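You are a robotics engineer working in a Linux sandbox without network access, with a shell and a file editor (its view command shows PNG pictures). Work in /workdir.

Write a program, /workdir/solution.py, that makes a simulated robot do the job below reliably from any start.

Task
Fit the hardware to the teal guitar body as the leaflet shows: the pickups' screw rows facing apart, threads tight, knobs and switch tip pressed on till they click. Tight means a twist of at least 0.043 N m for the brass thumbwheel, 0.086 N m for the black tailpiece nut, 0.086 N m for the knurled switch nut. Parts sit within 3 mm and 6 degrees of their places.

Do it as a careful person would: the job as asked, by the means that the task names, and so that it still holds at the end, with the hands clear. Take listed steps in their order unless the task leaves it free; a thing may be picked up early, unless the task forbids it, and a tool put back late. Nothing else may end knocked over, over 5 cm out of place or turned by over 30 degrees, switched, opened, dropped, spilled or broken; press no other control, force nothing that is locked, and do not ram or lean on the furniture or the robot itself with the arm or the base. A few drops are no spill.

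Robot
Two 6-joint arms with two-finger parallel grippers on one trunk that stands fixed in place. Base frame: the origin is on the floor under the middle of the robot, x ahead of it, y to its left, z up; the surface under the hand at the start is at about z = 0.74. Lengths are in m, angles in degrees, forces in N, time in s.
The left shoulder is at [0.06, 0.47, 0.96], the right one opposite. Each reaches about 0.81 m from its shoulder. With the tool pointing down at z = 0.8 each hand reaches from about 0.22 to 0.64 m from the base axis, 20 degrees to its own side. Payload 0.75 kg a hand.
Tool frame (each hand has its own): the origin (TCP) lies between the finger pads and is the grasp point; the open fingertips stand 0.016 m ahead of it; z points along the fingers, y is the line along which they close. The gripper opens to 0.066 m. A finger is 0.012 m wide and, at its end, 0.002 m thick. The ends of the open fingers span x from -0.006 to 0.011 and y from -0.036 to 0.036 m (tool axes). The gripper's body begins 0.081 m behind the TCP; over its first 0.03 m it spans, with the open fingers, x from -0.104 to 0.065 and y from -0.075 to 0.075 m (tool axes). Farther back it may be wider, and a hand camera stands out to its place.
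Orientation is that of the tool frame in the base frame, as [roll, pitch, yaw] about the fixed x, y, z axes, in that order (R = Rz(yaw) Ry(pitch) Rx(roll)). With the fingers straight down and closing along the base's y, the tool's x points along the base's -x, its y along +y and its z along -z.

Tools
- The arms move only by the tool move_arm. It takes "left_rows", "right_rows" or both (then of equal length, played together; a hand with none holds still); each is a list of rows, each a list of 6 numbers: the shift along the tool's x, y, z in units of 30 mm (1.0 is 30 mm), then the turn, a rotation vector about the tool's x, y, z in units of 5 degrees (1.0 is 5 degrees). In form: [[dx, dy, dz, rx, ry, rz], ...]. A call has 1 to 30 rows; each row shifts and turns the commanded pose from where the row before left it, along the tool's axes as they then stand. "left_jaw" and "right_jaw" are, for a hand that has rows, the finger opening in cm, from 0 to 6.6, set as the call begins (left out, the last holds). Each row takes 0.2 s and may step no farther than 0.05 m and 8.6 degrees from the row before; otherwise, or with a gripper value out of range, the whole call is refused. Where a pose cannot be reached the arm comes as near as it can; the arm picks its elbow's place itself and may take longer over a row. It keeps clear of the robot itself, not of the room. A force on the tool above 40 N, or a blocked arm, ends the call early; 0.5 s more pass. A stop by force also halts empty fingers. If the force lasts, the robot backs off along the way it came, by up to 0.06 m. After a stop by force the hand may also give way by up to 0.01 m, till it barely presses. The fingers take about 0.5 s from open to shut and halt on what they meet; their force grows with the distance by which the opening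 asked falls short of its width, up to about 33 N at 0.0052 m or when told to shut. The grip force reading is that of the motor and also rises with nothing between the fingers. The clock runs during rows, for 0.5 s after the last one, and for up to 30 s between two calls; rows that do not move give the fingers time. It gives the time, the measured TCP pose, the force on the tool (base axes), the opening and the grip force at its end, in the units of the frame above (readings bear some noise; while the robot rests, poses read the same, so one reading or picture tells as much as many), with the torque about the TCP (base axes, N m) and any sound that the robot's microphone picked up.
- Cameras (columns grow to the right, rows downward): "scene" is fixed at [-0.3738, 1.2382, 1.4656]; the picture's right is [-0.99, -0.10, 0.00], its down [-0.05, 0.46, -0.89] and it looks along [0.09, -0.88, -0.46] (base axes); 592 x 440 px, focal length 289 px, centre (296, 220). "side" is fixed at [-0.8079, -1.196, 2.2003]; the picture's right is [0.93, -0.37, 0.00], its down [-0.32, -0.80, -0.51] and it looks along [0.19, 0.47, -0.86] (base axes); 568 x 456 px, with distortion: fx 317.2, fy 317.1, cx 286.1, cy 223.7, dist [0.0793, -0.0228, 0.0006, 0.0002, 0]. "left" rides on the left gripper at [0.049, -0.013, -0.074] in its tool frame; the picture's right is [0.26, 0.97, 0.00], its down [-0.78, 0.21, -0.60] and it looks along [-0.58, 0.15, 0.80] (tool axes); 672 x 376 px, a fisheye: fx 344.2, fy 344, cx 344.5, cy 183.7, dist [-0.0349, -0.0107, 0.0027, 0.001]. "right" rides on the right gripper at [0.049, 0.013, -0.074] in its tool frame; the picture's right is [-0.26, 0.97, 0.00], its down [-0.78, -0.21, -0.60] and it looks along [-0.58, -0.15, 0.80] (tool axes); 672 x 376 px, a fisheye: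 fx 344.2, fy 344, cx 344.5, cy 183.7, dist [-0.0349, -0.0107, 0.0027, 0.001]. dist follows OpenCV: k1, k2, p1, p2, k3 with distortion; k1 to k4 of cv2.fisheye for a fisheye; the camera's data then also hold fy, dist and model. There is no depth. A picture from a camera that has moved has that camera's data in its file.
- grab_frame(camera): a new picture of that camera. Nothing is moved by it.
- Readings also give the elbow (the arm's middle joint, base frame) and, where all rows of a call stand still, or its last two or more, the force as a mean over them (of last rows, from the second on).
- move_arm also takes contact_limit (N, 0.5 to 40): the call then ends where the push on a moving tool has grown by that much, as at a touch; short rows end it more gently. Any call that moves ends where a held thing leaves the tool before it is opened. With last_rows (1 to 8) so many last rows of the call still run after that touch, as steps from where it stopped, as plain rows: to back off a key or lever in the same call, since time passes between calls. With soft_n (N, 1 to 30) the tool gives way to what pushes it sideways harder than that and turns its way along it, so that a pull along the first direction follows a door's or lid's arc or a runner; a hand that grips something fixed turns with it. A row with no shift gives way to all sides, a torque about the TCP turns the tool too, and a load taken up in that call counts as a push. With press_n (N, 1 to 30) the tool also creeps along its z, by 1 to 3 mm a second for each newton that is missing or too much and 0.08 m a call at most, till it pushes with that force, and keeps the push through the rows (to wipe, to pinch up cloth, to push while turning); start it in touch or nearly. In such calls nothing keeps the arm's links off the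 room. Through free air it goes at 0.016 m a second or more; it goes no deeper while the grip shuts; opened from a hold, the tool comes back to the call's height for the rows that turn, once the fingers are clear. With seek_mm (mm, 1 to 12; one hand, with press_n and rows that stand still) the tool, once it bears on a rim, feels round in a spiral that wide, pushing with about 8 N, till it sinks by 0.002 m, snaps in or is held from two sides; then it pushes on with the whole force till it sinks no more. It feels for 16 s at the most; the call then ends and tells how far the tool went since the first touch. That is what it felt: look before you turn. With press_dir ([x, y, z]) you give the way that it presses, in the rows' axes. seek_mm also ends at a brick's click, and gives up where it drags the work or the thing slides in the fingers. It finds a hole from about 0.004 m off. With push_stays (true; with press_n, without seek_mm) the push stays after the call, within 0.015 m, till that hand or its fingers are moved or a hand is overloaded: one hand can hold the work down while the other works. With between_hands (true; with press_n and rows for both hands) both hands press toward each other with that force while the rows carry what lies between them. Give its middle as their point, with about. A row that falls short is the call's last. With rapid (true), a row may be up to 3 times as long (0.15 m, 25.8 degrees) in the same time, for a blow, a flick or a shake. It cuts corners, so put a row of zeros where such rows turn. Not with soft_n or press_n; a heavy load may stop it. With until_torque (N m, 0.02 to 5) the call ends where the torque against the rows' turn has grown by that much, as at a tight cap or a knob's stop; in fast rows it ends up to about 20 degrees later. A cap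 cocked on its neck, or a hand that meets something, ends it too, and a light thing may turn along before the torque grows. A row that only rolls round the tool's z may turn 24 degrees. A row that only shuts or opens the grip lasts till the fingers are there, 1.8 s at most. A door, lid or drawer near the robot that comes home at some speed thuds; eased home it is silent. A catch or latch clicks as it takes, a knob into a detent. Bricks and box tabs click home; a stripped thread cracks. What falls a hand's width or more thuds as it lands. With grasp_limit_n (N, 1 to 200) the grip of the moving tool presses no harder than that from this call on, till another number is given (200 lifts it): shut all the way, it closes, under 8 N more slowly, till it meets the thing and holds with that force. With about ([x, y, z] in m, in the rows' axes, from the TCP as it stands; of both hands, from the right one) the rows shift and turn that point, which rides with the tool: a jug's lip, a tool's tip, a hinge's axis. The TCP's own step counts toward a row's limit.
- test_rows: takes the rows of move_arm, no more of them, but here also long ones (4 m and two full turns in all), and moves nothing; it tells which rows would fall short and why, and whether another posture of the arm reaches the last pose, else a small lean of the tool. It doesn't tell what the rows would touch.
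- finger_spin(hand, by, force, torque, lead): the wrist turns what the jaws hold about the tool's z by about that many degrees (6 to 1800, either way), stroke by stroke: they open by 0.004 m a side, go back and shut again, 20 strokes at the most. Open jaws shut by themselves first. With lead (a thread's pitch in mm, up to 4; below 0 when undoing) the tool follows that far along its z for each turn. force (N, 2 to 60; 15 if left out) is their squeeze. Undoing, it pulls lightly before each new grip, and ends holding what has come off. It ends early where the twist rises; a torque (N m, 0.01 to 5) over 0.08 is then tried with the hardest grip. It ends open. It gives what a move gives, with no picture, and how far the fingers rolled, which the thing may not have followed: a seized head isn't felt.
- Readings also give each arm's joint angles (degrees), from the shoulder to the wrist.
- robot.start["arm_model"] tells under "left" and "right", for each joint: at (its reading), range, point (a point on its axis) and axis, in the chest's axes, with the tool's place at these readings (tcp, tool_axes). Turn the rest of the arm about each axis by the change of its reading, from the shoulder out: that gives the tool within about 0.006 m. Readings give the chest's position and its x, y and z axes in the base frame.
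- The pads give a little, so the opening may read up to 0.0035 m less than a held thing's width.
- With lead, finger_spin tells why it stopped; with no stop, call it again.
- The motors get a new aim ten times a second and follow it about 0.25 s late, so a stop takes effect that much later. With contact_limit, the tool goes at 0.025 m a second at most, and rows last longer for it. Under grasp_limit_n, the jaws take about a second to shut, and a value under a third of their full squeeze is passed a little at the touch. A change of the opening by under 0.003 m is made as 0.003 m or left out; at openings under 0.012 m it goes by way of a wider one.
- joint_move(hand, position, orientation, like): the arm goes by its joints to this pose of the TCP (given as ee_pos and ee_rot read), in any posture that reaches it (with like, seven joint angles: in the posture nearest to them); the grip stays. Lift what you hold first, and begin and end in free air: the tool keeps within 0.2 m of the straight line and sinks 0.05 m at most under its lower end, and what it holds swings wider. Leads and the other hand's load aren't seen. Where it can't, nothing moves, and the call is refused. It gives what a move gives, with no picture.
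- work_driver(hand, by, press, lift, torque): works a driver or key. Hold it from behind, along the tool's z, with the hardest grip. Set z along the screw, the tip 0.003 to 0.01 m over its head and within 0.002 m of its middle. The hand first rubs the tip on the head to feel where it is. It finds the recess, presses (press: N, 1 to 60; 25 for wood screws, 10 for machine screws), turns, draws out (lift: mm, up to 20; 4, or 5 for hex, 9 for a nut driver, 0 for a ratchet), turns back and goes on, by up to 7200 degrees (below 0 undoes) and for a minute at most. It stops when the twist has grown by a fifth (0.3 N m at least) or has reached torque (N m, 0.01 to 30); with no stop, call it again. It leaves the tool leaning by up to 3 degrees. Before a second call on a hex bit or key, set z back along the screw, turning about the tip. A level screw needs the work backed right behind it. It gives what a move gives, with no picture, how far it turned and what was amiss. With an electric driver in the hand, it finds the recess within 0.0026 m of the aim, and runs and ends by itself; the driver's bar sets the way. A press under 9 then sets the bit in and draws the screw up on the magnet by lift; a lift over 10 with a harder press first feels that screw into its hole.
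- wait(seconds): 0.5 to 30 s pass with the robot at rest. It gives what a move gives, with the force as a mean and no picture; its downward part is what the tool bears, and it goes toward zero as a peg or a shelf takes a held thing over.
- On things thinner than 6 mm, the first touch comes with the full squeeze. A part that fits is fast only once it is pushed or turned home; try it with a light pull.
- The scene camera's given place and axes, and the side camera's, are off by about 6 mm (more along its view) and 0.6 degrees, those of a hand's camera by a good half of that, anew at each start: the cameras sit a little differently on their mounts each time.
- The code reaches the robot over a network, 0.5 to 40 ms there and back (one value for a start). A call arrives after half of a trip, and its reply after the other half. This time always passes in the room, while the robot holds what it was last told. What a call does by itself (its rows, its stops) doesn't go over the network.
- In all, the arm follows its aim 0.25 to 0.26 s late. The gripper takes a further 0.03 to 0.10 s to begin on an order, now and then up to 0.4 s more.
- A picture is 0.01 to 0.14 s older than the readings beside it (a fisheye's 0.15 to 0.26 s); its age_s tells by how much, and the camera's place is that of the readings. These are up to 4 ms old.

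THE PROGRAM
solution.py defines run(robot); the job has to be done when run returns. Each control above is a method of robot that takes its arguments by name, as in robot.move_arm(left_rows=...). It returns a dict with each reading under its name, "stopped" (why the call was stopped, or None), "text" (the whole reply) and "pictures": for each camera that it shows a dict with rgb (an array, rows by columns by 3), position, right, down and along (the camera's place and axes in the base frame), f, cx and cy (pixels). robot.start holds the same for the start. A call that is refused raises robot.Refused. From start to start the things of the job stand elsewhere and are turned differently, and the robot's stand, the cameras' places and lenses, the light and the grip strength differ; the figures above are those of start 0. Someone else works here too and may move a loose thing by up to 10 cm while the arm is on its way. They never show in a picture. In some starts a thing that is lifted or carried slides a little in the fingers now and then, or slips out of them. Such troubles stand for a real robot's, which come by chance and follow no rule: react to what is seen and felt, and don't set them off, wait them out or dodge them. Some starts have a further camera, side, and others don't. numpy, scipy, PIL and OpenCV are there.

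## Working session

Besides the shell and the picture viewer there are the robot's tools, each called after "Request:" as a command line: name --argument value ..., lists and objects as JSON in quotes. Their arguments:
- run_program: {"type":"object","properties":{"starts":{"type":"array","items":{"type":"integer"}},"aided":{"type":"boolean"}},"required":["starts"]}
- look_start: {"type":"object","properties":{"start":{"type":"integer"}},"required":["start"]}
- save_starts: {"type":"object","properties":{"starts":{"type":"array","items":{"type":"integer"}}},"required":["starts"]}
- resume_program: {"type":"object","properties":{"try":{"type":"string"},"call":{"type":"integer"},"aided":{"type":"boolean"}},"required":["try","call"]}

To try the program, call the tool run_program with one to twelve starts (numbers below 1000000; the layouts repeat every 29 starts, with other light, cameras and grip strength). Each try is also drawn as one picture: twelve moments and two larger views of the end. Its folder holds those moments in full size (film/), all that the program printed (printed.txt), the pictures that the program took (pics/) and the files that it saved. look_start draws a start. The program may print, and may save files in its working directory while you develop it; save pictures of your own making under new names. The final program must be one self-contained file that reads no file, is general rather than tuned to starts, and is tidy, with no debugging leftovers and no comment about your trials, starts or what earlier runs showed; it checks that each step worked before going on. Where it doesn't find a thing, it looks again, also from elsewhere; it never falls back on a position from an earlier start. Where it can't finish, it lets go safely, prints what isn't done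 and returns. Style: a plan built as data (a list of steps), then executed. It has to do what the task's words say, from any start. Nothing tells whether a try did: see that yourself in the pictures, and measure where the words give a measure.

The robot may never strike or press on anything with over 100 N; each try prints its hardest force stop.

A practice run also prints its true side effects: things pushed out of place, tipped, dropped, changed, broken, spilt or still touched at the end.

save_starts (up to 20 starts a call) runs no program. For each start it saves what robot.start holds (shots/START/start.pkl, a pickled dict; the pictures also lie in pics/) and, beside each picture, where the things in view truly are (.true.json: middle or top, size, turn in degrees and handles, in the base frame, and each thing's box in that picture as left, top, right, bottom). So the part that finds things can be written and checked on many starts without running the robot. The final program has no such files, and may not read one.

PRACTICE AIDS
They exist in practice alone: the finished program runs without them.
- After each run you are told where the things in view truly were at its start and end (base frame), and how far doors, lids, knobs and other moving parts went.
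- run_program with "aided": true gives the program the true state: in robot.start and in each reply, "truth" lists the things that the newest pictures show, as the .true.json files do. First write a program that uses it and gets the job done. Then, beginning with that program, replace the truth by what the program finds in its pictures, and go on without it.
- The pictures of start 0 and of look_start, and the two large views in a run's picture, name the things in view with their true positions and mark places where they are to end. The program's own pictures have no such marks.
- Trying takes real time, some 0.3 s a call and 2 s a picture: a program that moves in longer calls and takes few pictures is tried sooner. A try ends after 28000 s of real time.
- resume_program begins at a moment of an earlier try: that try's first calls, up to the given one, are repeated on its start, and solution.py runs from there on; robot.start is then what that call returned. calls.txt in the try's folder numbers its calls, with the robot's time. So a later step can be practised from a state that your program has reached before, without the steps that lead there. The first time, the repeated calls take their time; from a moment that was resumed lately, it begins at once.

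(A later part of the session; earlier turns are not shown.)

```bash
cd /workdir; ls; ls dev dev/src; wc -l dev/src/*.py dev/*.py; cat dev/mk.sh; cat dev/src/a_geom.py dev/src/b_arm.py
```

```text
dev
pics
runs
shots
solution.py
start0
dev:
V.pkl
V2.pkl
arm1.py
cal1.py
cal2.py
cam.py
e1.py
e2.py
explore_base.py
fing.py
gba.py
gba2.py
geo.py
hooks.py
idj.py
idj2.py
idj3.py
kin.py
kin0.py
lay.py
leafposes.txt
leafrect.py
lib.py
m.json
mk.sh
mont.py
p1.py
plan_leaf.py
src
t1.py
t10.py
t2.py
t3.py
t4.py
t5.py
t6.py
t7.py
t8.py
t9.py
u1.py
u2.py
u3.py
u4.py
u5.py
u6.py
v.py
x1.py
x2.py

dev/src:
a_geom.py
b_arm.py
c_vision.py
d_body.py
e_parts.py
g_plan.py
    86 dev/src/a_geom.py
   230 dev/src/b_arm.py
   197 dev/src/c_vision.py
   119 dev/src/d_body.py
   106 dev/src/e_parts.py
   161 dev/src/g_plan.py
    63 dev/arm1.py
    28 dev/cal1.py
    35 dev/cal2.py
    31 dev/cam.py
    22 dev/e1.py
    17 dev/e2.py
    37 dev/explore_base.py
    44 dev/fing.py
    88 dev/gba.py
    34 dev/gba2.py
    21 dev/geo.py
    37 dev/hooks.py
    23 dev/idj.py
    26 dev/idj2.py
     9 dev/idj3.py
    29 dev/kin.py
    21 dev/kin0.py
    14 dev/lay.py
    21 dev/leafrect.py
    27 dev/lib.py
    10 dev/mont.py
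    36 dev/p1.py
    30 dev/plan_leaf.py
    25 dev/t1.py
    16 dev/t10.py
    38 dev/t2.py
     8 dev/t3.py
    12 dev/t4.py
    15 dev/t5.py
    66 dev/t6.py
    11 dev/t7.py
    14 dev/t8.py
     7 dev/t9.py
    17 dev/u1.py
     5 dev/u2.py
     9 dev/u3.py
    25 dev/u4.py
    22 dev/u5.py
    16 dev/u6.py
    11 dev/v.py
    53 dev/x1.py
    12 dev/x2.py
  1984 total
#!/bin/bash
cd /workdir; cat dev/src/*.py "$@" > solution.py; python3 -c "import ast;ast.parse(open('solution.py').read())"
"""Fits the hardware to the teal guitar body in the order of the leaflet.

Lengths are in millimetres, angles in degrees, poses are 4x4 matrices.
"""
import itertools
from dataclasses import dataclass, field

import cv2
import numpy as np
from scipy import ndimage
from scipy.optimize import least_squares
from scipy.spatial.transform import Rotation

TABLE = 740.0
UP = np.array([0.0, 0.0, 1.0])


class Trouble(Exception):
    """A step did not work out."""


# ---------------------------------------------------------------- poses

def pose(point=(0, 0, 0), axes=np.eye(3)):
    result = np.eye(4)
    result[:3, :3], result[:3, 3] = axes, point
    return result


def shift(x=0.0, y=0.0, z=0.0):
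    return pose((x, y, z))


def turn(x=0.0, y=0.0, z=0.0):
    return pose(axes=cv2.Rodrigues(np.radians(np.array([x, y, z], float)))[0])


def nudge(six):
    return shift(*six[:3]) @ turn(*six[3:])


def inverse(a):
    return pose(-a[:3, :3].T @ a[:3, 3], a[:3, :3].T)


def offset(a, b):
    """Shift and rotation vector that lead from a to b, in the axes of a."""
    step = inverse(a) @ b
    return np.r_[step[:3, 3], Rotation.from_matrix(step[:3, :3]).as_rotvec(degrees=True)]


def apply(a, points):
    return np.asarray(points, float) @ a[:3, :3].T + a[:3, 3]


def unit(v):
    return v / (np.linalg.norm(v, axis=-1, keepdims=True) + 1e-12)


def bearing(v):
    return np.degrees(np.arctan2(v[1], v[0]))


def wrap(angle, period=360.0):
    return (angle + period / 2) % period - period / 2


def apart(a, b):
    """Horizontal distance between two poses."""
    return np.hypot(*(a[:2, 3] - b[:2, 3]))


def tilt(a):
    return np.degrees(np.arccos(np.clip(a[2, 2], -1, 1)))


def raised(a, height):
    return shift(z=height) @ a


def tool_pose(point, heading, lean=0.0, toward=None):
    """Fingers down, camera looking along heading, the tips swung by lean toward a bearing."""
    toward = heading if toward is None else toward
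    return shift(*point) @ turn(z=toward) @ turn(y=-lean) @ turn(z=heading - toward) @ turn(y=180)


# ---------------------------------------------------------------- arms

JOINT_RANGE = np.array([[-100, 100], [-95, 68], [15, 172], [-100, 100], [18, 120], [-165, 165]])
UPPER_ARM, FOREARM, HAND = np.array([59.55, 0.0, 300.0]), 300.0, 199.8
GIVE = np.array([0.32, 0.53, 0.32, 0.6, 0.82, 0.74])    # degrees per N m
REACH = 596.0
FINGERTIP = 16.0
OPEN = 66.0
CRUISE = 836.0


class Arm:
    """One arm: its kinematics, its calibration and its soft, sticky joints."""

    def __init__(self, robot, name):
        self.robot, self.name = robot, name
        self.side = -1 if name == "left" else 1
        self.shoulder = np.array([60.0, -470.0 * self.side, 960.0])
        self.zero = np.zeros(6)
        self.base = np.zeros(3)
        self.tint = np.ones(3)
        along = unit(np.array([-0.578, -0.154 * self.side, 0.801]))
        right = unit(np.array([-0.2588 * self.side, 0.9659, 0.0]))
        down = unit(np.cross(along, right))
        self.mount = pose((49, 13 * self.side, -74), np.c_[np.cross(down, along), down, along])
        self.read(robot.start)
        self.sense = np.zeros(6)
        self.anchor()

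    def links(self, q):
        upper = shift(*self.shoulder) @ turn(z=self.side * q[0]) @ turn(y=q[1])
        fore = upper @ shift(*UPPER_ARM) @ turn(y=q[2])
        wrist = fore @ shift(z=FOREARM) @ turn(z=self.side * q[3])
        return upper, fore, wrist, wrist @ turn(y=q[4]) @ turn(z=self.side * q[5]) @ shift(z=HAND)

    def forward(self, q):
        return self.links(q)[3]

    def backward(self, tool):
        """Joint angles for a pose or an array of poses, and the distance from shoulder to wrist that it needs."""
        wrist = tool[..., :3, 3] - HAND * tool[..., :3, 2] - self.shoulder
        span, upper = np.linalg.norm(wrist, axis=-1), np.linalg.norm(UPPER_ARM)
        bend = np.arccos(np.clip((span ** 2 - upper ** 2 - FOREARM ** 2) / (2 * upper * FOREARM), -1, 0.9995))
        swing = np.arctan2(wrist[..., 1], wrist[..., 0])
        rise = np.arccos(wrist[..., 2] / span) - np.arctan2(FOREARM * np.sin(bend), upper + FOREARM * np.cos(bend))
        kink = np.arctan2(UPPER_ARM[0], UPPER_ARM[2])
        across = np.stack([-np.sin(swing), np.cos(swing), 0 * swing], -1)
        ahead = np.stack([np.cos(swing) * np.sin(rise + bend), np.sin(swing) * np.sin(rise + bend), np.cos(rise + bend)], -1)
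        rest = np.stack([np.cross(across, ahead), across, ahead], -2) @ tool[..., :3, :3]
        angles = [self.side * swing, rise - kink, bend + kink, self.side * np.arctan2(rest[..., 1, 2], rest[..., 0, 2]),
                  np.arccos(np.clip(rest[..., 2, 2], -1, 1)), self.side * np.arctan2(rest[..., 2, 1], -rest[..., 2, 0])]
        return np.degrees(np.stack(angles, -1)), span

    def solve(self, tool):
        """Motor angles that truly put the tool at a pose."""
        q, span = self.backward(shift(*-self.base) @ tool)
        return q - self.zero, span

    def effort(self, tools):
        """How awkward each of an array of poses is; infinite where the arm cannot work."""
        q, span = self.solve(tools)
        span = np.maximum(span, self.solve(raised(tools, 25))[1])
        lean = np.degrees(np.arccos(np.clip(-tools[..., 2, 2], -1, 1)))
        cost = (lean / 20) ** 2 + (np.maximum(span - 565, 0) / 20) ** 2 + 0.6 * (q[..., 5] / 160) ** 2
        able = (span < REACH) & (lean < 52) & (q > JOINT_RANGE[:, 0]).all(-1) & (q < JOINT_RANGE[:, 1]).all(-1)
        return np.where(able, cost, np.inf)

    def correct(self, joints, reading):
        return shift(*self.base) @ self.forward(joints + self.zero) @ inverse(self.forward(joints)) @ reading

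    def read(self, reply):
        self.reply = reply
        axes = Rotation.from_euler("xyz", reply[self.name + "_ee_rot"], degrees=True).as_matrix()
        self.reading = pose(np.array(reply[self.name + "_ee_pos"]) * 1000, axes)
        self.joints = np.delete(np.array(reply[self.name + "_joint angles"], float), 2)
        finer = self.backward(self.reading)[0]
        if abs(finer - self.joints).max() < 0.25:
            self.joints = (finer + self.joints) / 2
        self.gap = reply[self.name + "_finger_gap"] * 1000
        return reply

    @property
    def tool(self):
        return self.correct(self.joints, self.reading)

    def slopes(self, q):
        """Shift and turn of the tool, in the base's axes, for a degree of each joint."""
        upper, fore, wrist, tool = self.links(q)
        axes = np.array([self.side * UP, upper[:3, 1], fore[:3, 1], self.side * wrist[:3, 2], wrist[:3, 1], self.side * tool[:3, 2]])
        pivots = np.array([link[:3, 3] for link in (upper, upper, fore, wrist, wrist, wrist)])
        return np.c_[np.radians(np.cross(axes, tool[:3, 3] - pivots)), axes].T

    def weight(self, q):
        """The torque that the arm's weight puts on each joint."""
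        upper, fore, wrist, tool = self.links(q)
        masses = [(0.8, apply(upper, UPPER_ARM * 0.65)), (0.75, apply(fore, [0, 0, 165])), (1.1, apply(tool, [0, 0, -110]))]
        load = np.zeros(6)
        for joint, link, axis in ((1, upper, upper[:3, 1]), (2, fore, fore[:3, 1]), (3, wrist, self.side * wrist[:3, 2]),
                                  (4, wrist, wrist[:3, 1])):
            lever = sum(mass * (centre - link[:3, 3]) for mass, centre in masses[min(joint - 1, 2):])
            load[joint] = 0.00981 * (axis[1] * lever[0] - axis[0] * lever[1])
        return load

    def slack(self, q):
        """How far each joint sags under the arm's weight, and how far it sticks."""
        load = self.weight(q)
        return load * [0, 0.16, 0.085, 0.4, 0.2, 0], [0.19, 0.36, 0.47, 0.17, 0.22, 0.2] + abs(load) * [0, 0.088, 0, 0, 0, 0]

    def torques(self):
        """What each motor gives beyond holding the arm up."""
        force = np.array(self.reply.get(self.name + "_mean force", self.reply[self.name + "_contact_force"]))
        moment = self.reply[self.name + "_moment"] - np.cross(HAND / 1000 * self.reading[:3, 2], force)
        torques = -np.r_[np.degrees(force) / 1000, moment] @ self.slopes(self.joints)
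        return torques + self.weight(self.joints) * [0, 0.076, 0.041, 0, 0, 0]

    def send(self, aims, jaw=None, free=True, **options):
        """Plays a list of joint aims; returns the reason if the robot stopped early."""
        rows, start = [], self.joints
        for aim in aims:
            step = offset(self.forward(self.aim), self.forward(aim))
            swing = abs(aim - self.aim)
            count = int(max(np.linalg.norm(step[:3]) / 46, np.linalg.norm(step[3:]) / 8.2, swing.max() / 12)
                        if swing[:5].any() else swing[5] / 23) + 1
            poses = [self.forward(q) for q in np.linspace(self.aim, aim, count + 1)]
            rows += [(offset(a, b) / [30, 30, 30, 5, 5, 5]).round(7).tolist() for a, b in zip(poses, poses[1:])]
            self.sense = np.where(abs(aim - self.aim) > 0.01, np.sign(aim - self.aim), self.sense)
            self.aim = aim
        if jaw is not None:
            options[self.name + "_jaw"] = float(np.clip(jaw, 0, OPEN)) / 10
        for first in range(0, len(rows), 30):
            if self.read(self.robot.move_arm(**{self.name + "_rows": rows[first:first + 30]}, **options))["stopped"]:
                self.anchor()
                return self.reply["stopped"]
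        sag, stick = self.slack(self.joints)
        lead, moved = self.aim + sag - self.joints, self.joints - start
        if free:
            slid = (moved * self.sense > 0.25) & (lead * self.sense > 0)
            lead = np.clip(np.where(slid, (lead + self.sense * stick) / 2, lead), -stick, stick)
        self.aim = self.joints - sag + lead + [0.12, 0.15, 0.5, 0.3, 0.35, 0.1] * (self.torques() * GIVE - lead)
        return None

    def anchor(self):
        """Finds the motors' aims anew from their torques."""
        self.aim = self.joints - self.slack(self.joints)[0] + self.torques() * GIVE

    def follow(self, path, jaw=None, rest=0, **options):
        """Leads the joints along a list of motor angles, making up for sag and stiction."""
        last, aims = self.joints, [self.aim]
        for q in path:
            sag, stick = self.slack(q)
            held = np.clip(aims[-1], q - sag - stick, q - sag + stick)
            aim = np.where(abs(q - last) > 0.03, q - sag + np.sign(q - last) * stick, held)
            aim[2] = max(aim[2], 13.0)
            aims.append(aim)
            last = q
        return self.send(aims[1:] + aims[-1:] * rest, jaw, **options)

    def shifted(self, way):
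        return self.backward(shift(*way) @ self.forward(self.aim))[0]

    def steer(self, way, rows=2, **options):
        """A fine move. The command is only shifted, never turned, since the robot takes turns in coarse steps."""
        slopes, (sag, stick) = self.slopes(self.joints), self.slack(self.joints)
        lead, shares = self.aim + sag - self.joints, np.linalg.inv(slopes)[:, :3]

        def misfit(command):
            beyond = np.outer([1, -1], lead + shares @ command) - stick
            outcome = slopes @ ([0.06, -0.06] @ np.logaddexp(0, beyond / 0.06))
            return np.r_[(outcome - np.r_[way, 0, 0, 0]) * [1, 1, 0.45, 0.4, 0.4, 0.4], 0.02 * (command - way)]

        outward = np.r_[unit((self.reading[:3, 3] - self.shoulder)[:2]), 0]
        starts = [way + across * outward + down * UP for across in (-2, 2) for down in (0, 8 * np.sign(way[2]))]
        command = min((least_squares(misfit, start, max_nfev=12) for start in starts), key=lambda result: result.cost).x
        return self.send([self.shifted(command * (row + 1) / rows) for row in range(rows)], **options)

    def line(self, start, goal, step):
        """Motor angles along a straight line of the tool's point."""
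        first, last = self.solve(start)[0], self.solve(goal)[0]
        way = goal[:3, 3] - start[:3, 3]
        count = int(max(np.linalg.norm(way) / step, abs(last - first)[3:].sum() / 7.5)) + 1
        return [self.solve(pose(start[:3, 3] + way * share, self.forward(first + (last - first) * share + self.zero)[:3, :3]))[0]
                for share in np.linspace(0, 1, count + 1)[1:]]

    def move(self, *goals, step=20.0, **options):
        poses = [self.tool, *goals]
        return self.follow([q for a, b in zip(poses, poses[1:]) for q in self.line(a, b, step)], **options)

    def miss(self, goal):
        return goal[:3, 3] - self.tool[:3, 3]

    def settle(self, goal, across=0.4, height=1.5, tries=4, **options):
        """Steers until the tool's point is at a pose within the given margins."""
        for _ in range(tries):
            way = self.miss(goal)
            if np.hypot(*way[:2]) < across and abs(way[2]) < height:
                break
            self.steer(way, rows=max(2, int(np.linalg.norm(way) / 2.5)), **options)
            log('    steer', -self.miss(goal).round(2))  # dev

    def within_reach(self, tool):
        """The same point, with the tool leaning more if the wrist could not get there."""
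        toward = bearing(tool[:3, 3] - self.shoulder)
        swing = turn(z=toward) @ turn(y=-1) @ turn(z=-toward)
        for _ in range(50):
            if self.solve(tool)[1] < REACH:
                break
            tool = pose(tool[:3, 3], (swing @ tool)[:3, :3])
        return tool

    def travel(self, goal, hang=FINGERTIP, **options):
        """Up, across and down to a pose; hang is how far the fingers or their load reach below the tool's point."""
        here, level = self.tool, CRUISE + hang
        via = [self.within_reach(raised(a, level - a[2, 3])) for a in (here, goal) if a[2, 3] < level - 3]
        path = [q for a, b in zip([here] + via, via + [goal]) for q in self.line(a, b, 14 if apart(a, b) < 5 else 32)]
        if self.follow(path, **options):
            raise Trouble(f"the {self.name} arm was stopped on its way: {self.reply['stopped']}")

    def park(self):
        spot = tool_pose((300, -430 * self.side, 930), 0)
        if apart(self.tool, spot) > 15:
            self.travel(spot)

    def set_jaw(self, gap, rows=2, **options):
        self.send([self.aim] * rows, gap, **options)

    def roll(self, angle, wait=0, **options):
        """Turns the last joint alone, after some rows at rest that give the fingers time."""
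        return self.send([self.aim] * wait + [np.r_[self.aim[:5], angle]], **options)
```

```bash
cd /workdir; cat dev/src/c_vision.py dev/src/d_body.py
```

```text
# ---------------------------------------------------------------- pictures

def finger_edges(gap):
    """The three straight edges of each fingertip that stand against the background."""
    lines = []
    for side in (-1, 1):
        mirror = np.array([1, side, 1])
        for start, way, first, last in (((8.3, 0.05, 16.0), (-1, -0.01, -0.04), 1.5, 8.5),
                                        ((-1.35, -0.05, 15.6), (-0.37, 0.10, -1), 2, 30),
                                        ((8.3, 1.94, 16.0), (0.21, 0.43, -1), 1.5, 22)):
            points = (start + np.outer(np.linspace(first, last, 14), way) + [0, gap / 2, 0]) * mirror
            sense = side * (1 if way[0] > 0 else -1)
            lines.append(np.c_[points, np.tile(way * mirror * sense, (14, 1))])
    return np.vstack(lines)


def finger_screens(gap):
    """Convex solids that hide what the fingers hide from their camera."""
    tip = [(8.3, 0, 16), (8.3, 2, 16), (-1.4, 0, 16), (-23, 6, -47), (-33, 73, -46), (9, 6, -26), (17, 25, -31)]
    root = [(13, 6, -24), (5, 30, -22), (15, 6, -34), (27, 29, -46), (-7, 12, -60), (22, 26, -68), (-26, 6, -48),
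            (-18, 34, -50), (-20, 10, -76), (-24, 50, -84)]
    return [(np.array(solid) + [0, gap / 2, 0]) * [1, side, 1] for solid in (tip, root) for side in (-1, 1)]


def outline_of(corners, eye, spacing):
    """Points and directions along the silhouette of a convex solid seen from eye."""
    ahead = unit(corners.mean(0) - eye)
    across = unit(np.cross(ahead, np.eye(3)[abs(ahead).argmin()]))
    rays = corners - eye
    flat = rays @ np.c_[across, np.cross(ahead, across)] / np.maximum(rays @ ahead, 1e-3)[:, None]
    order = cv2.convexHull((flat * 1000).astype(np.float32), returnPoints=False)[:, 0]
    order = np.r_[order, order[0]]
    lengths = np.r_[0, np.cumsum(np.linalg.norm(np.diff(flat[order], axis=0), axis=1) + 1e-9)]
    count = int(np.clip(lengths[-1] / spacing, 12, 400))
    along = (np.arange(count) + 0.5) / count * lengths[-1]
    piece = np.searchsorted(lengths, along) - 1
    first, way = corners[order[piece]], np.diff(corners[order], axis=0)[piece]
    share = (along - lengths[piece]) / np.diff(lengths)[piece]
    return np.c_[first + way * share[:, None], unit(way)]


class Picture:
    """A frame of a hand camera, with the pose of the hand that took it."""

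    def __init__(self, arm, frame):
        self.arm, self.joints, self.reading, self.gap = arm, arm.joints, arm.reading, arm.gap
        self.focal = np.array([frame["f"], frame["fy"]])
        self.centre = np.array([frame["cx"], frame["cy"]])
        self.distortion = np.r_[frame["dist"][::-1], 1.0]
        self.rgb = cv2.GaussianBlur(np.asarray(frame["rgb"], np.float32), (0, 0), 0.6)
        self.layers = {}
        self.place()

    def place(self):
        """Takes over the arm's present calibration."""
        self.tool = self.arm.correct(self.joints, self.reading)
        self.camera = self.tool @ self.arm.mount
        rows, columns = np.indices(self.rgb.shape[:2])
        self.hidden = (np.hypot(columns - self.centre[0], rows - self.centre[1]) > 345).astype(np.uint8)
        for solid in finger_screens(self.gap):
            self.cover(self.hidden, apply(self.tool, solid), 2)

    def project(self, points):
        local = (points - self.camera[:3, 3]) @ self.camera[:3, :3]
        radius = np.hypot(local[..., 0], local[..., 1]) + 1e-9
        angle = np.minimum(np.arctan2(radius, local[..., 2]), 1.5)
        scale = angle * np.polyval(self.distortion, angle ** 2) / radius
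        return self.centre + self.focal * local[..., :2] * scale[..., None]

    def cover(self, mask, corners, margin):
        """Paints the silhouette of a convex solid into a mask."""
        polygon = self.project(outline_of(corners, self.camera[:3, 3], 0.012)[:, :3])
        polygon = [np.round(polygon * 8).astype(np.int32)]
        cv2.fillPoly(mask, polygon, 1, shift=3)
        if margin:
            cv2.polylines(mask, polygon, True, 1, 2 * margin, shift=3)

    def layer(self, name):
        if name not in self.layers:
            self.layers[name] = LOOKS[name](self.rgb * self.arm.tint).astype(np.float32)
        return self.layers[name]


def sample(image, pixels, outside=0.0):
    pixels = np.asarray(pixels, np.float32)
    return cv2.remap(image, pixels[..., 0], pixels[..., 1], cv2.INTER_LINEAR, borderValue=outside)


def ramp(value, low, high):
    return np.clip((value - low) / (high - low), 0, 1)


def neutral(rgb):
    return ramp((rgb.min(2) + 4) / (rgb.max(2) + 4), 0.6, 0.8)


# How much each pixel looks like a material; colours are scaled so that the table reads as WOOD.
WOOD = np.array([190.0, 149.0, 105.0])
LOOKS = {
    "finger": lambda rgb: -np.log(rgb.max(2) + 20) / 1.2,
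    "bare": lambda rgb: (rgb @ [1, -0.5, -0.5]) / 70,
    "pale": lambda rgb: neutral(rgb) * ramp(rgb.max(2), 50, 95),
    "black": lambda rgb: np.maximum(ramp(rgb.max(2), 80, 45), neutral(rgb) * ramp(rgb.max(2), 160, 110)),
    "gold": lambda rgb: ramp((rgb[..., 2] + 4) / (rgb[..., 1] + 4), 0.68, 0.52) * ramp(rgb[..., 0], 45, 85),
    "bright": lambda rgb: np.log(rgb.min(2) + 20) / 0.7,
}


def find_edges(picture, look, edges, span, hidden):
    """Looks across model edges (world points and directions) for the step from the material to its surroundings.

    Returns which were in view, how clear each step is, its distance in pixels and the pixels per millimetre of each point.
    """
    points = edges[:, :3]
    pixels = picture.project(points)
    slope = (picture.project(points[:, None] + 0.05 * np.eye(3)) - pixels[:, None]) / 0.05
    way = unit(np.einsum("ni,nij->nj", edges[:, 3:], slope))
    normal = np.c_[way[:, 1], -way[:, 0]]
    steps = np.arange(-span - 3, span + 3.01, 0.5)
    grid = pixels[:, None] + steps[:, None] * normal[:, None]
    covered = sample(hidden, grid, 1) > 0
    fall = -ndimage.gaussian_filter1d(sample(picture.layer(look), grid), 2.0, axis=1, order=1) * 6.5
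    fall[ndimage.maximum_filter1d(covered, 7, axis=1)] = 0
    score = np.minimum(fall, 0.7 + 0.1 * fall) * np.exp(-0.5 * (steps / (span + 1)) ** 2)
    best, each = score[:, 6:-6].argmax(1) + 6, np.arange(len(points))
    clarity = fall[each, best]
    change = ndimage.gaussian_filter1d(sample(picture.rgb, grid), 1.2, axis=1, order=1)
    change = np.einsum("nkc,nc->nk", change, change[each, best])
    for _ in range(3):
        best = best + np.argmax([change[each, best + k] for k in (-1, 0, 1)], axis=0) - 1
    before, peak, after = (change[each, best + k] for k in (-1, 0, 1))
    distance = steps[best] + np.clip(0.25 * (before - after) / np.minimum(before - 2 * peak + after, -1e-9), -0.5, 0.5)
    visible = ~covered[:, len(steps) // 2 - 3:len(steps) // 2 + 4].any(1)
    return visible, clarity, distance, np.einsum("nij,nj->ni", slope, normal)


@dataclass
class Fit:
    pose: np.ndarray
    seen: int
    matched: int
    weight: np.ndarray

    @property
    def quality(self):
        return self.matched / max(self.seen, 12)


def fit(views, edges_of, guess, doubt, spans=(8, 5, 3, 2, 2), axes=None):
    """Moves a model until its edges lie on those in the pictures.

    views pairs pictures with their masks of hidden pixels; doubt is the prior spread along and about the given axes.
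    """
    anchor = guess if axes is None else pose(guess[:3, 3], axes[:3, :3])
    prior, moved, result = np.diag(1 / np.square(doubt)), np.zeros(6), Fit(guess, 0, 0, np.zeros((6, 6)))
    for span in spans:
        frame, rows, gaps, seen = anchor @ nudge(moved), [np.zeros((0, 6))], [np.zeros(0)], 0
        for picture, hidden in views:
            for look, edges in edges_of(result.pose, picture):
                if len(edges):
                    visible, clarity, distance, pull = find_edges(picture, look, edges, span, hidden)
                    good = visible & (clarity > 0.2)
                    pull, lever = pull[good] @ frame[:3, :3], apply(inverse(frame), edges[good, :3])
                    rows.append(np.c_[pull, np.radians(np.cross(lever, pull))])
                    gaps.append(distance[good])
                    seen += visible.sum()
        rows, gaps, step = np.vstack(rows), np.concatenate(gaps), np.zeros(6)
        for scale in np.geomspace(span / 1.5, max(span / 8, 0.4), 6):
            trust = 1 / (1 + ((rows @ step - gaps) / scale) ** 2) / max(scale, 0.7) ** 2
            weight = rows.T @ (rows * trust[:, None])
            step = np.linalg.solve(weight + prior, rows.T @ (trust * gaps) - prior @ moved)
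        moved = offset(anchor, frame @ nudge(step))
        matched = int((abs(rows @ step - gaps) < 1.0).sum())
        result = Fit(anchor @ nudge(moved) @ inverse(anchor) @ guess, int(seen), matched, weight)
    return result


def carried(where, edges):
    return np.c_[apply(where, edges[:, :3]), edges[:, 3:] @ where[:3, :3].T]


def measure_mount(arm, pictures):
    """Finds how the camera sits on the hand from where the fingers appear."""
    for picture in pictures:
        picture.place()
    found = []
    for picture in pictures:
        clear = np.zeros_like(picture.hidden)
        edges = finger_edges(picture.gap)
        found.append(fit([(picture, clear)], lambda where, _: [("finger", carried(where, edges))], picture.tool,
                         (3, 3, 3, 0.3, 0.3, 0.3), (26, 22, 14, 8, 5, 3, 2)))
    good = [offset(picture.tool, f.pose) for picture, f in zip(pictures, found) if f.quality > 0.6]
    if good:
        arm.mount = inverse(nudge(np.median(good, axis=0))) @ arm.mount
    return len(good)


# ---------------------------------------------------------------- the guitar body
# Its frame lies in the top face, x toward the neck, y toward the switch.

TOP = TABLE + 47
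LEAFLET_FOOT = 665
BODY_OUTLINE = np.array([
    (-204, 0), (-203, -30), (-198, -62), (-188, -98), (-172, -127), (-150, -147), (-120, -160), (-88, -163), (-55, -157),
    (-25, -143), (0, -130), (25, -118), (52, -113), (80, -118), (110, -126), (135, -127), (160, -122), (178, -110),
    (186, -95), (184, -84), (173, -73), (159, -63), (154, -52), (158, -41), (170, -35), (190, -34), (202, -29), (205, 0),
    (204, 29), (188, 35), (175, 44), (171, 54), (178, 67), (193, 78), (205, 87), (209, 100), (202, 117), (185, 128),
    (160, 131), (135, 128), (110, 121), (82, 111), (55, 106), (28, 111), (0, 125), (-28, 140), (-58, 153), (-88, 158),
    (-118, 154), (-145, 143), (-168, 123), (-185, 97), (-196, 65), (-202, 35)], float)


def rounded(length, width, radius, pieces=6):
    """Corners of a rectangle with rounded corners, counter-clockwise."""
    corners = []
    for quarter, signs in enumerate(((1, 1), (-1, 1), (-1, -1), (1, -1))):
        angles = np.radians(np.linspace(0, 90, pieces + 1) + 90 * quarter)
        corners.append((np.array([length, width]) / 2 - radius) * signs + radius * np.c_[np.cos(angles), np.sin(angles)])
    return np.vstack(corners)


def disc(diameter):
    angles = np.radians(np.arange(0, 360, 10))
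    return diameter / 2 * np.c_[np.cos(angles), np.sin(angles)]


def rim(polygon, z=0.0, spacing=2.5, hole=False):
    """Edge points and directions around a flat polygon whose material lies inside, or outside for a hole."""
    loop = np.vstack([polygon, polygon[:1]])[::1 if hole else -1]
    lengths = np.r_[0, np.cumsum(np.linalg.norm(np.diff(loop, axis=0), axis=1) + 1e-9)]
    along = np.linspace(0, lengths[-1], max(10, int(lengths[-1] / spacing)), endpoint=False)
    behind, ahead = (np.c_[np.interp(along + d, lengths, loop[:, 0], period=lengths[-1]),
                           np.interp(along + d, lengths, loop[:, 1], period=lengths[-1]), np.full(len(along), z)] for d in (-0.2, 0.2))
    return np.c_[(behind + ahead) / 2, unit(ahead - behind)]


CAVITIES = (shift(-5, 0), shift(88, 0))
POSTS = (shift(-58, 37), shift(-58, -37))
STUDS = (shift(-108, 41), shift(-108, -41))
JACK_HOLE = shift(-168.1, -30)
SLOT = shift(-83.1, -106.05) @ turn(z=8)
SWITCH = shift(150, 94)
STANDOFFS = (shift(54.5, -77.8), shift(130.1, -93.9), shift(112, -62.7))
POCKET = rim(rounded(100, 55.9, 5.6) + [175.05, 0], spacing=4)
LANDMARKS = [
    *(carried(at, rim(rounded(39.3, 71.3, 2.8), spacing=4)) for at in CAVITIES),
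    *(carried(at, rim(disc(12.2), 1.0)) for at in POSTS),
    *(carried(at, rim(disc(14.1), 1.1)) for at in STUDS),
    carried(JACK_HOLE, rim(disc(17.5))),
    carried(SLOT, rim(rounded(139.8, 25.5, 12.75), spacing=4)),
    POCKET[POCKET[:, 0] < 190],
]


def plan_view(picture, image, frame, half, pitch, outside=0.0):
    """The picture laid flat on the xy plane of a frame."""
    x, y = np.meshgrid(*(np.arange(-h, h + 0.1, pitch) for h in half))
    points = apply(frame, np.stack([x, y, 0 * x], -1))
    return sample(image, picture.project(points), outside), np.linalg.norm(points - picture.camera[:3, 3], axis=-1)


def match_body(picture, guess, slide, turns, heights=(0,)):
    """Rough pose of the body: slides a drawing of its top face over the teal in the picture."""
    pitch, half = 3.0, np.array([225, 180])
    drawing = np.zeros((2 * half[::-1] / pitch + 1).astype(int), np.float32)
    for polygon, value in [(BODY_OUTLINE, 1)] + [(mark[:, :2], 0) for mark in LANDMARKS]:
        cv2.fillPoly(drawing, [np.round((polygon + half) / pitch * 8).astype(np.int32)], value, shift=3)
    drawing = cv2.GaussianBlur(drawing, (0, 0), 0.8) - cv2.GaussianBlur(drawing, (0, 0), 5)
    teal = -np.clip(picture.layer("bare") * 3 + 0.5, -1, 1) * (1 - picture.hidden)
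    best = (-np.inf, guess)
    for angle, height in itertools.product(turns, heights):
        frame = guess @ turn(z=angle) @ shift(z=height)
        flat, distance = plan_view(picture, teal, frame, half + slide, pitch)
        flat *= np.minimum(200 / distance, 1.5) ** 2
        _, score, _, cell = cv2.minMaxLoc(cv2.matchTemplate(flat, drawing, cv2.TM_CCORR))
        if score > best[0]:
            best = (score, frame @ shift(*(np.array(cell) * pitch - slide)))
    return best[1]


def body_edges(where, picture):
    edges = carried(where, np.vstack(LANDMARKS))
    return [("bare", edges[np.linalg.norm(edges[:, :3] - picture.camera[:3, 3], axis=1) < 320])]


def calibrate(sightings, body):
    """Joint offsets of the arms and the body's pose, from where each picture shows the body."""
    arms = list(dict.fromkeys(picture.arm for picture, _, _ in sightings))
    doubt = np.tile([0.8, 0.3, 0.3, 2.5, 2.5, 2.5, 1.5, 1.5, 1.5], len(arms))

    def misfit(x):
        for arm, values in zip(arms, x[3:].reshape(-1, 9)):
            arm.zero, arm.base = values[:6].copy(), values[6:].copy()
        where = shift(x[0], x[1], TOP) @ turn(z=x[2])
        errors = [root @ offset(picture.arm.correct(picture.joints, picture.reading) @ picture.arm.mount @ seen, where)
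                  for picture, seen, root in sightings]
        return np.r_[np.concatenate(errors), x[3:] / doubt]

    start = np.r_[body[:2, 3], bearing(body[:2, 0]), np.concatenate([np.r_[arm.zero, arm.base] for arm in arms])]
    x = least_squares(misfit, start, loss="soft_l1", f_scale=2.0, max_nfev=15).x
    errors = misfit(x)[:6 * len(sightings)].reshape(-1, 6)
    return shift(x[0], x[1], TOP) @ turn(z=x[2]), np.sqrt((errors ** 2).mean(1))


def sight_body(picture, guess):
    """The body's pose in the camera's frame, with the weights that go with it; None if it is not clear."""
    found = fit([(picture, picture.hidden)], body_edges, guess, (12, 12, 12, 4, 4, 4), (14, 10, 6, 4, 3, 2))
    if found.matched < 50 or found.quality < 0.6:
        return None
    relative = inverse(picture.camera) @ found.pose
    hand = inverse(found.pose) @ picture.tool
    jitter = np.eye(6)
    jitter[:3, 3:] = np.radians(np.cross(hand[:3, 3], np.eye(3))).T
    spread = np.linalg.inv(found.weight + 1e-3 * np.eye(6)) + jitter @ np.diag([0.15] * 3 + [0.06] * 3) ** 2 @ jitter.T
    return picture, relative, np.linalg.inv(np.linalg.cholesky(spread))
```

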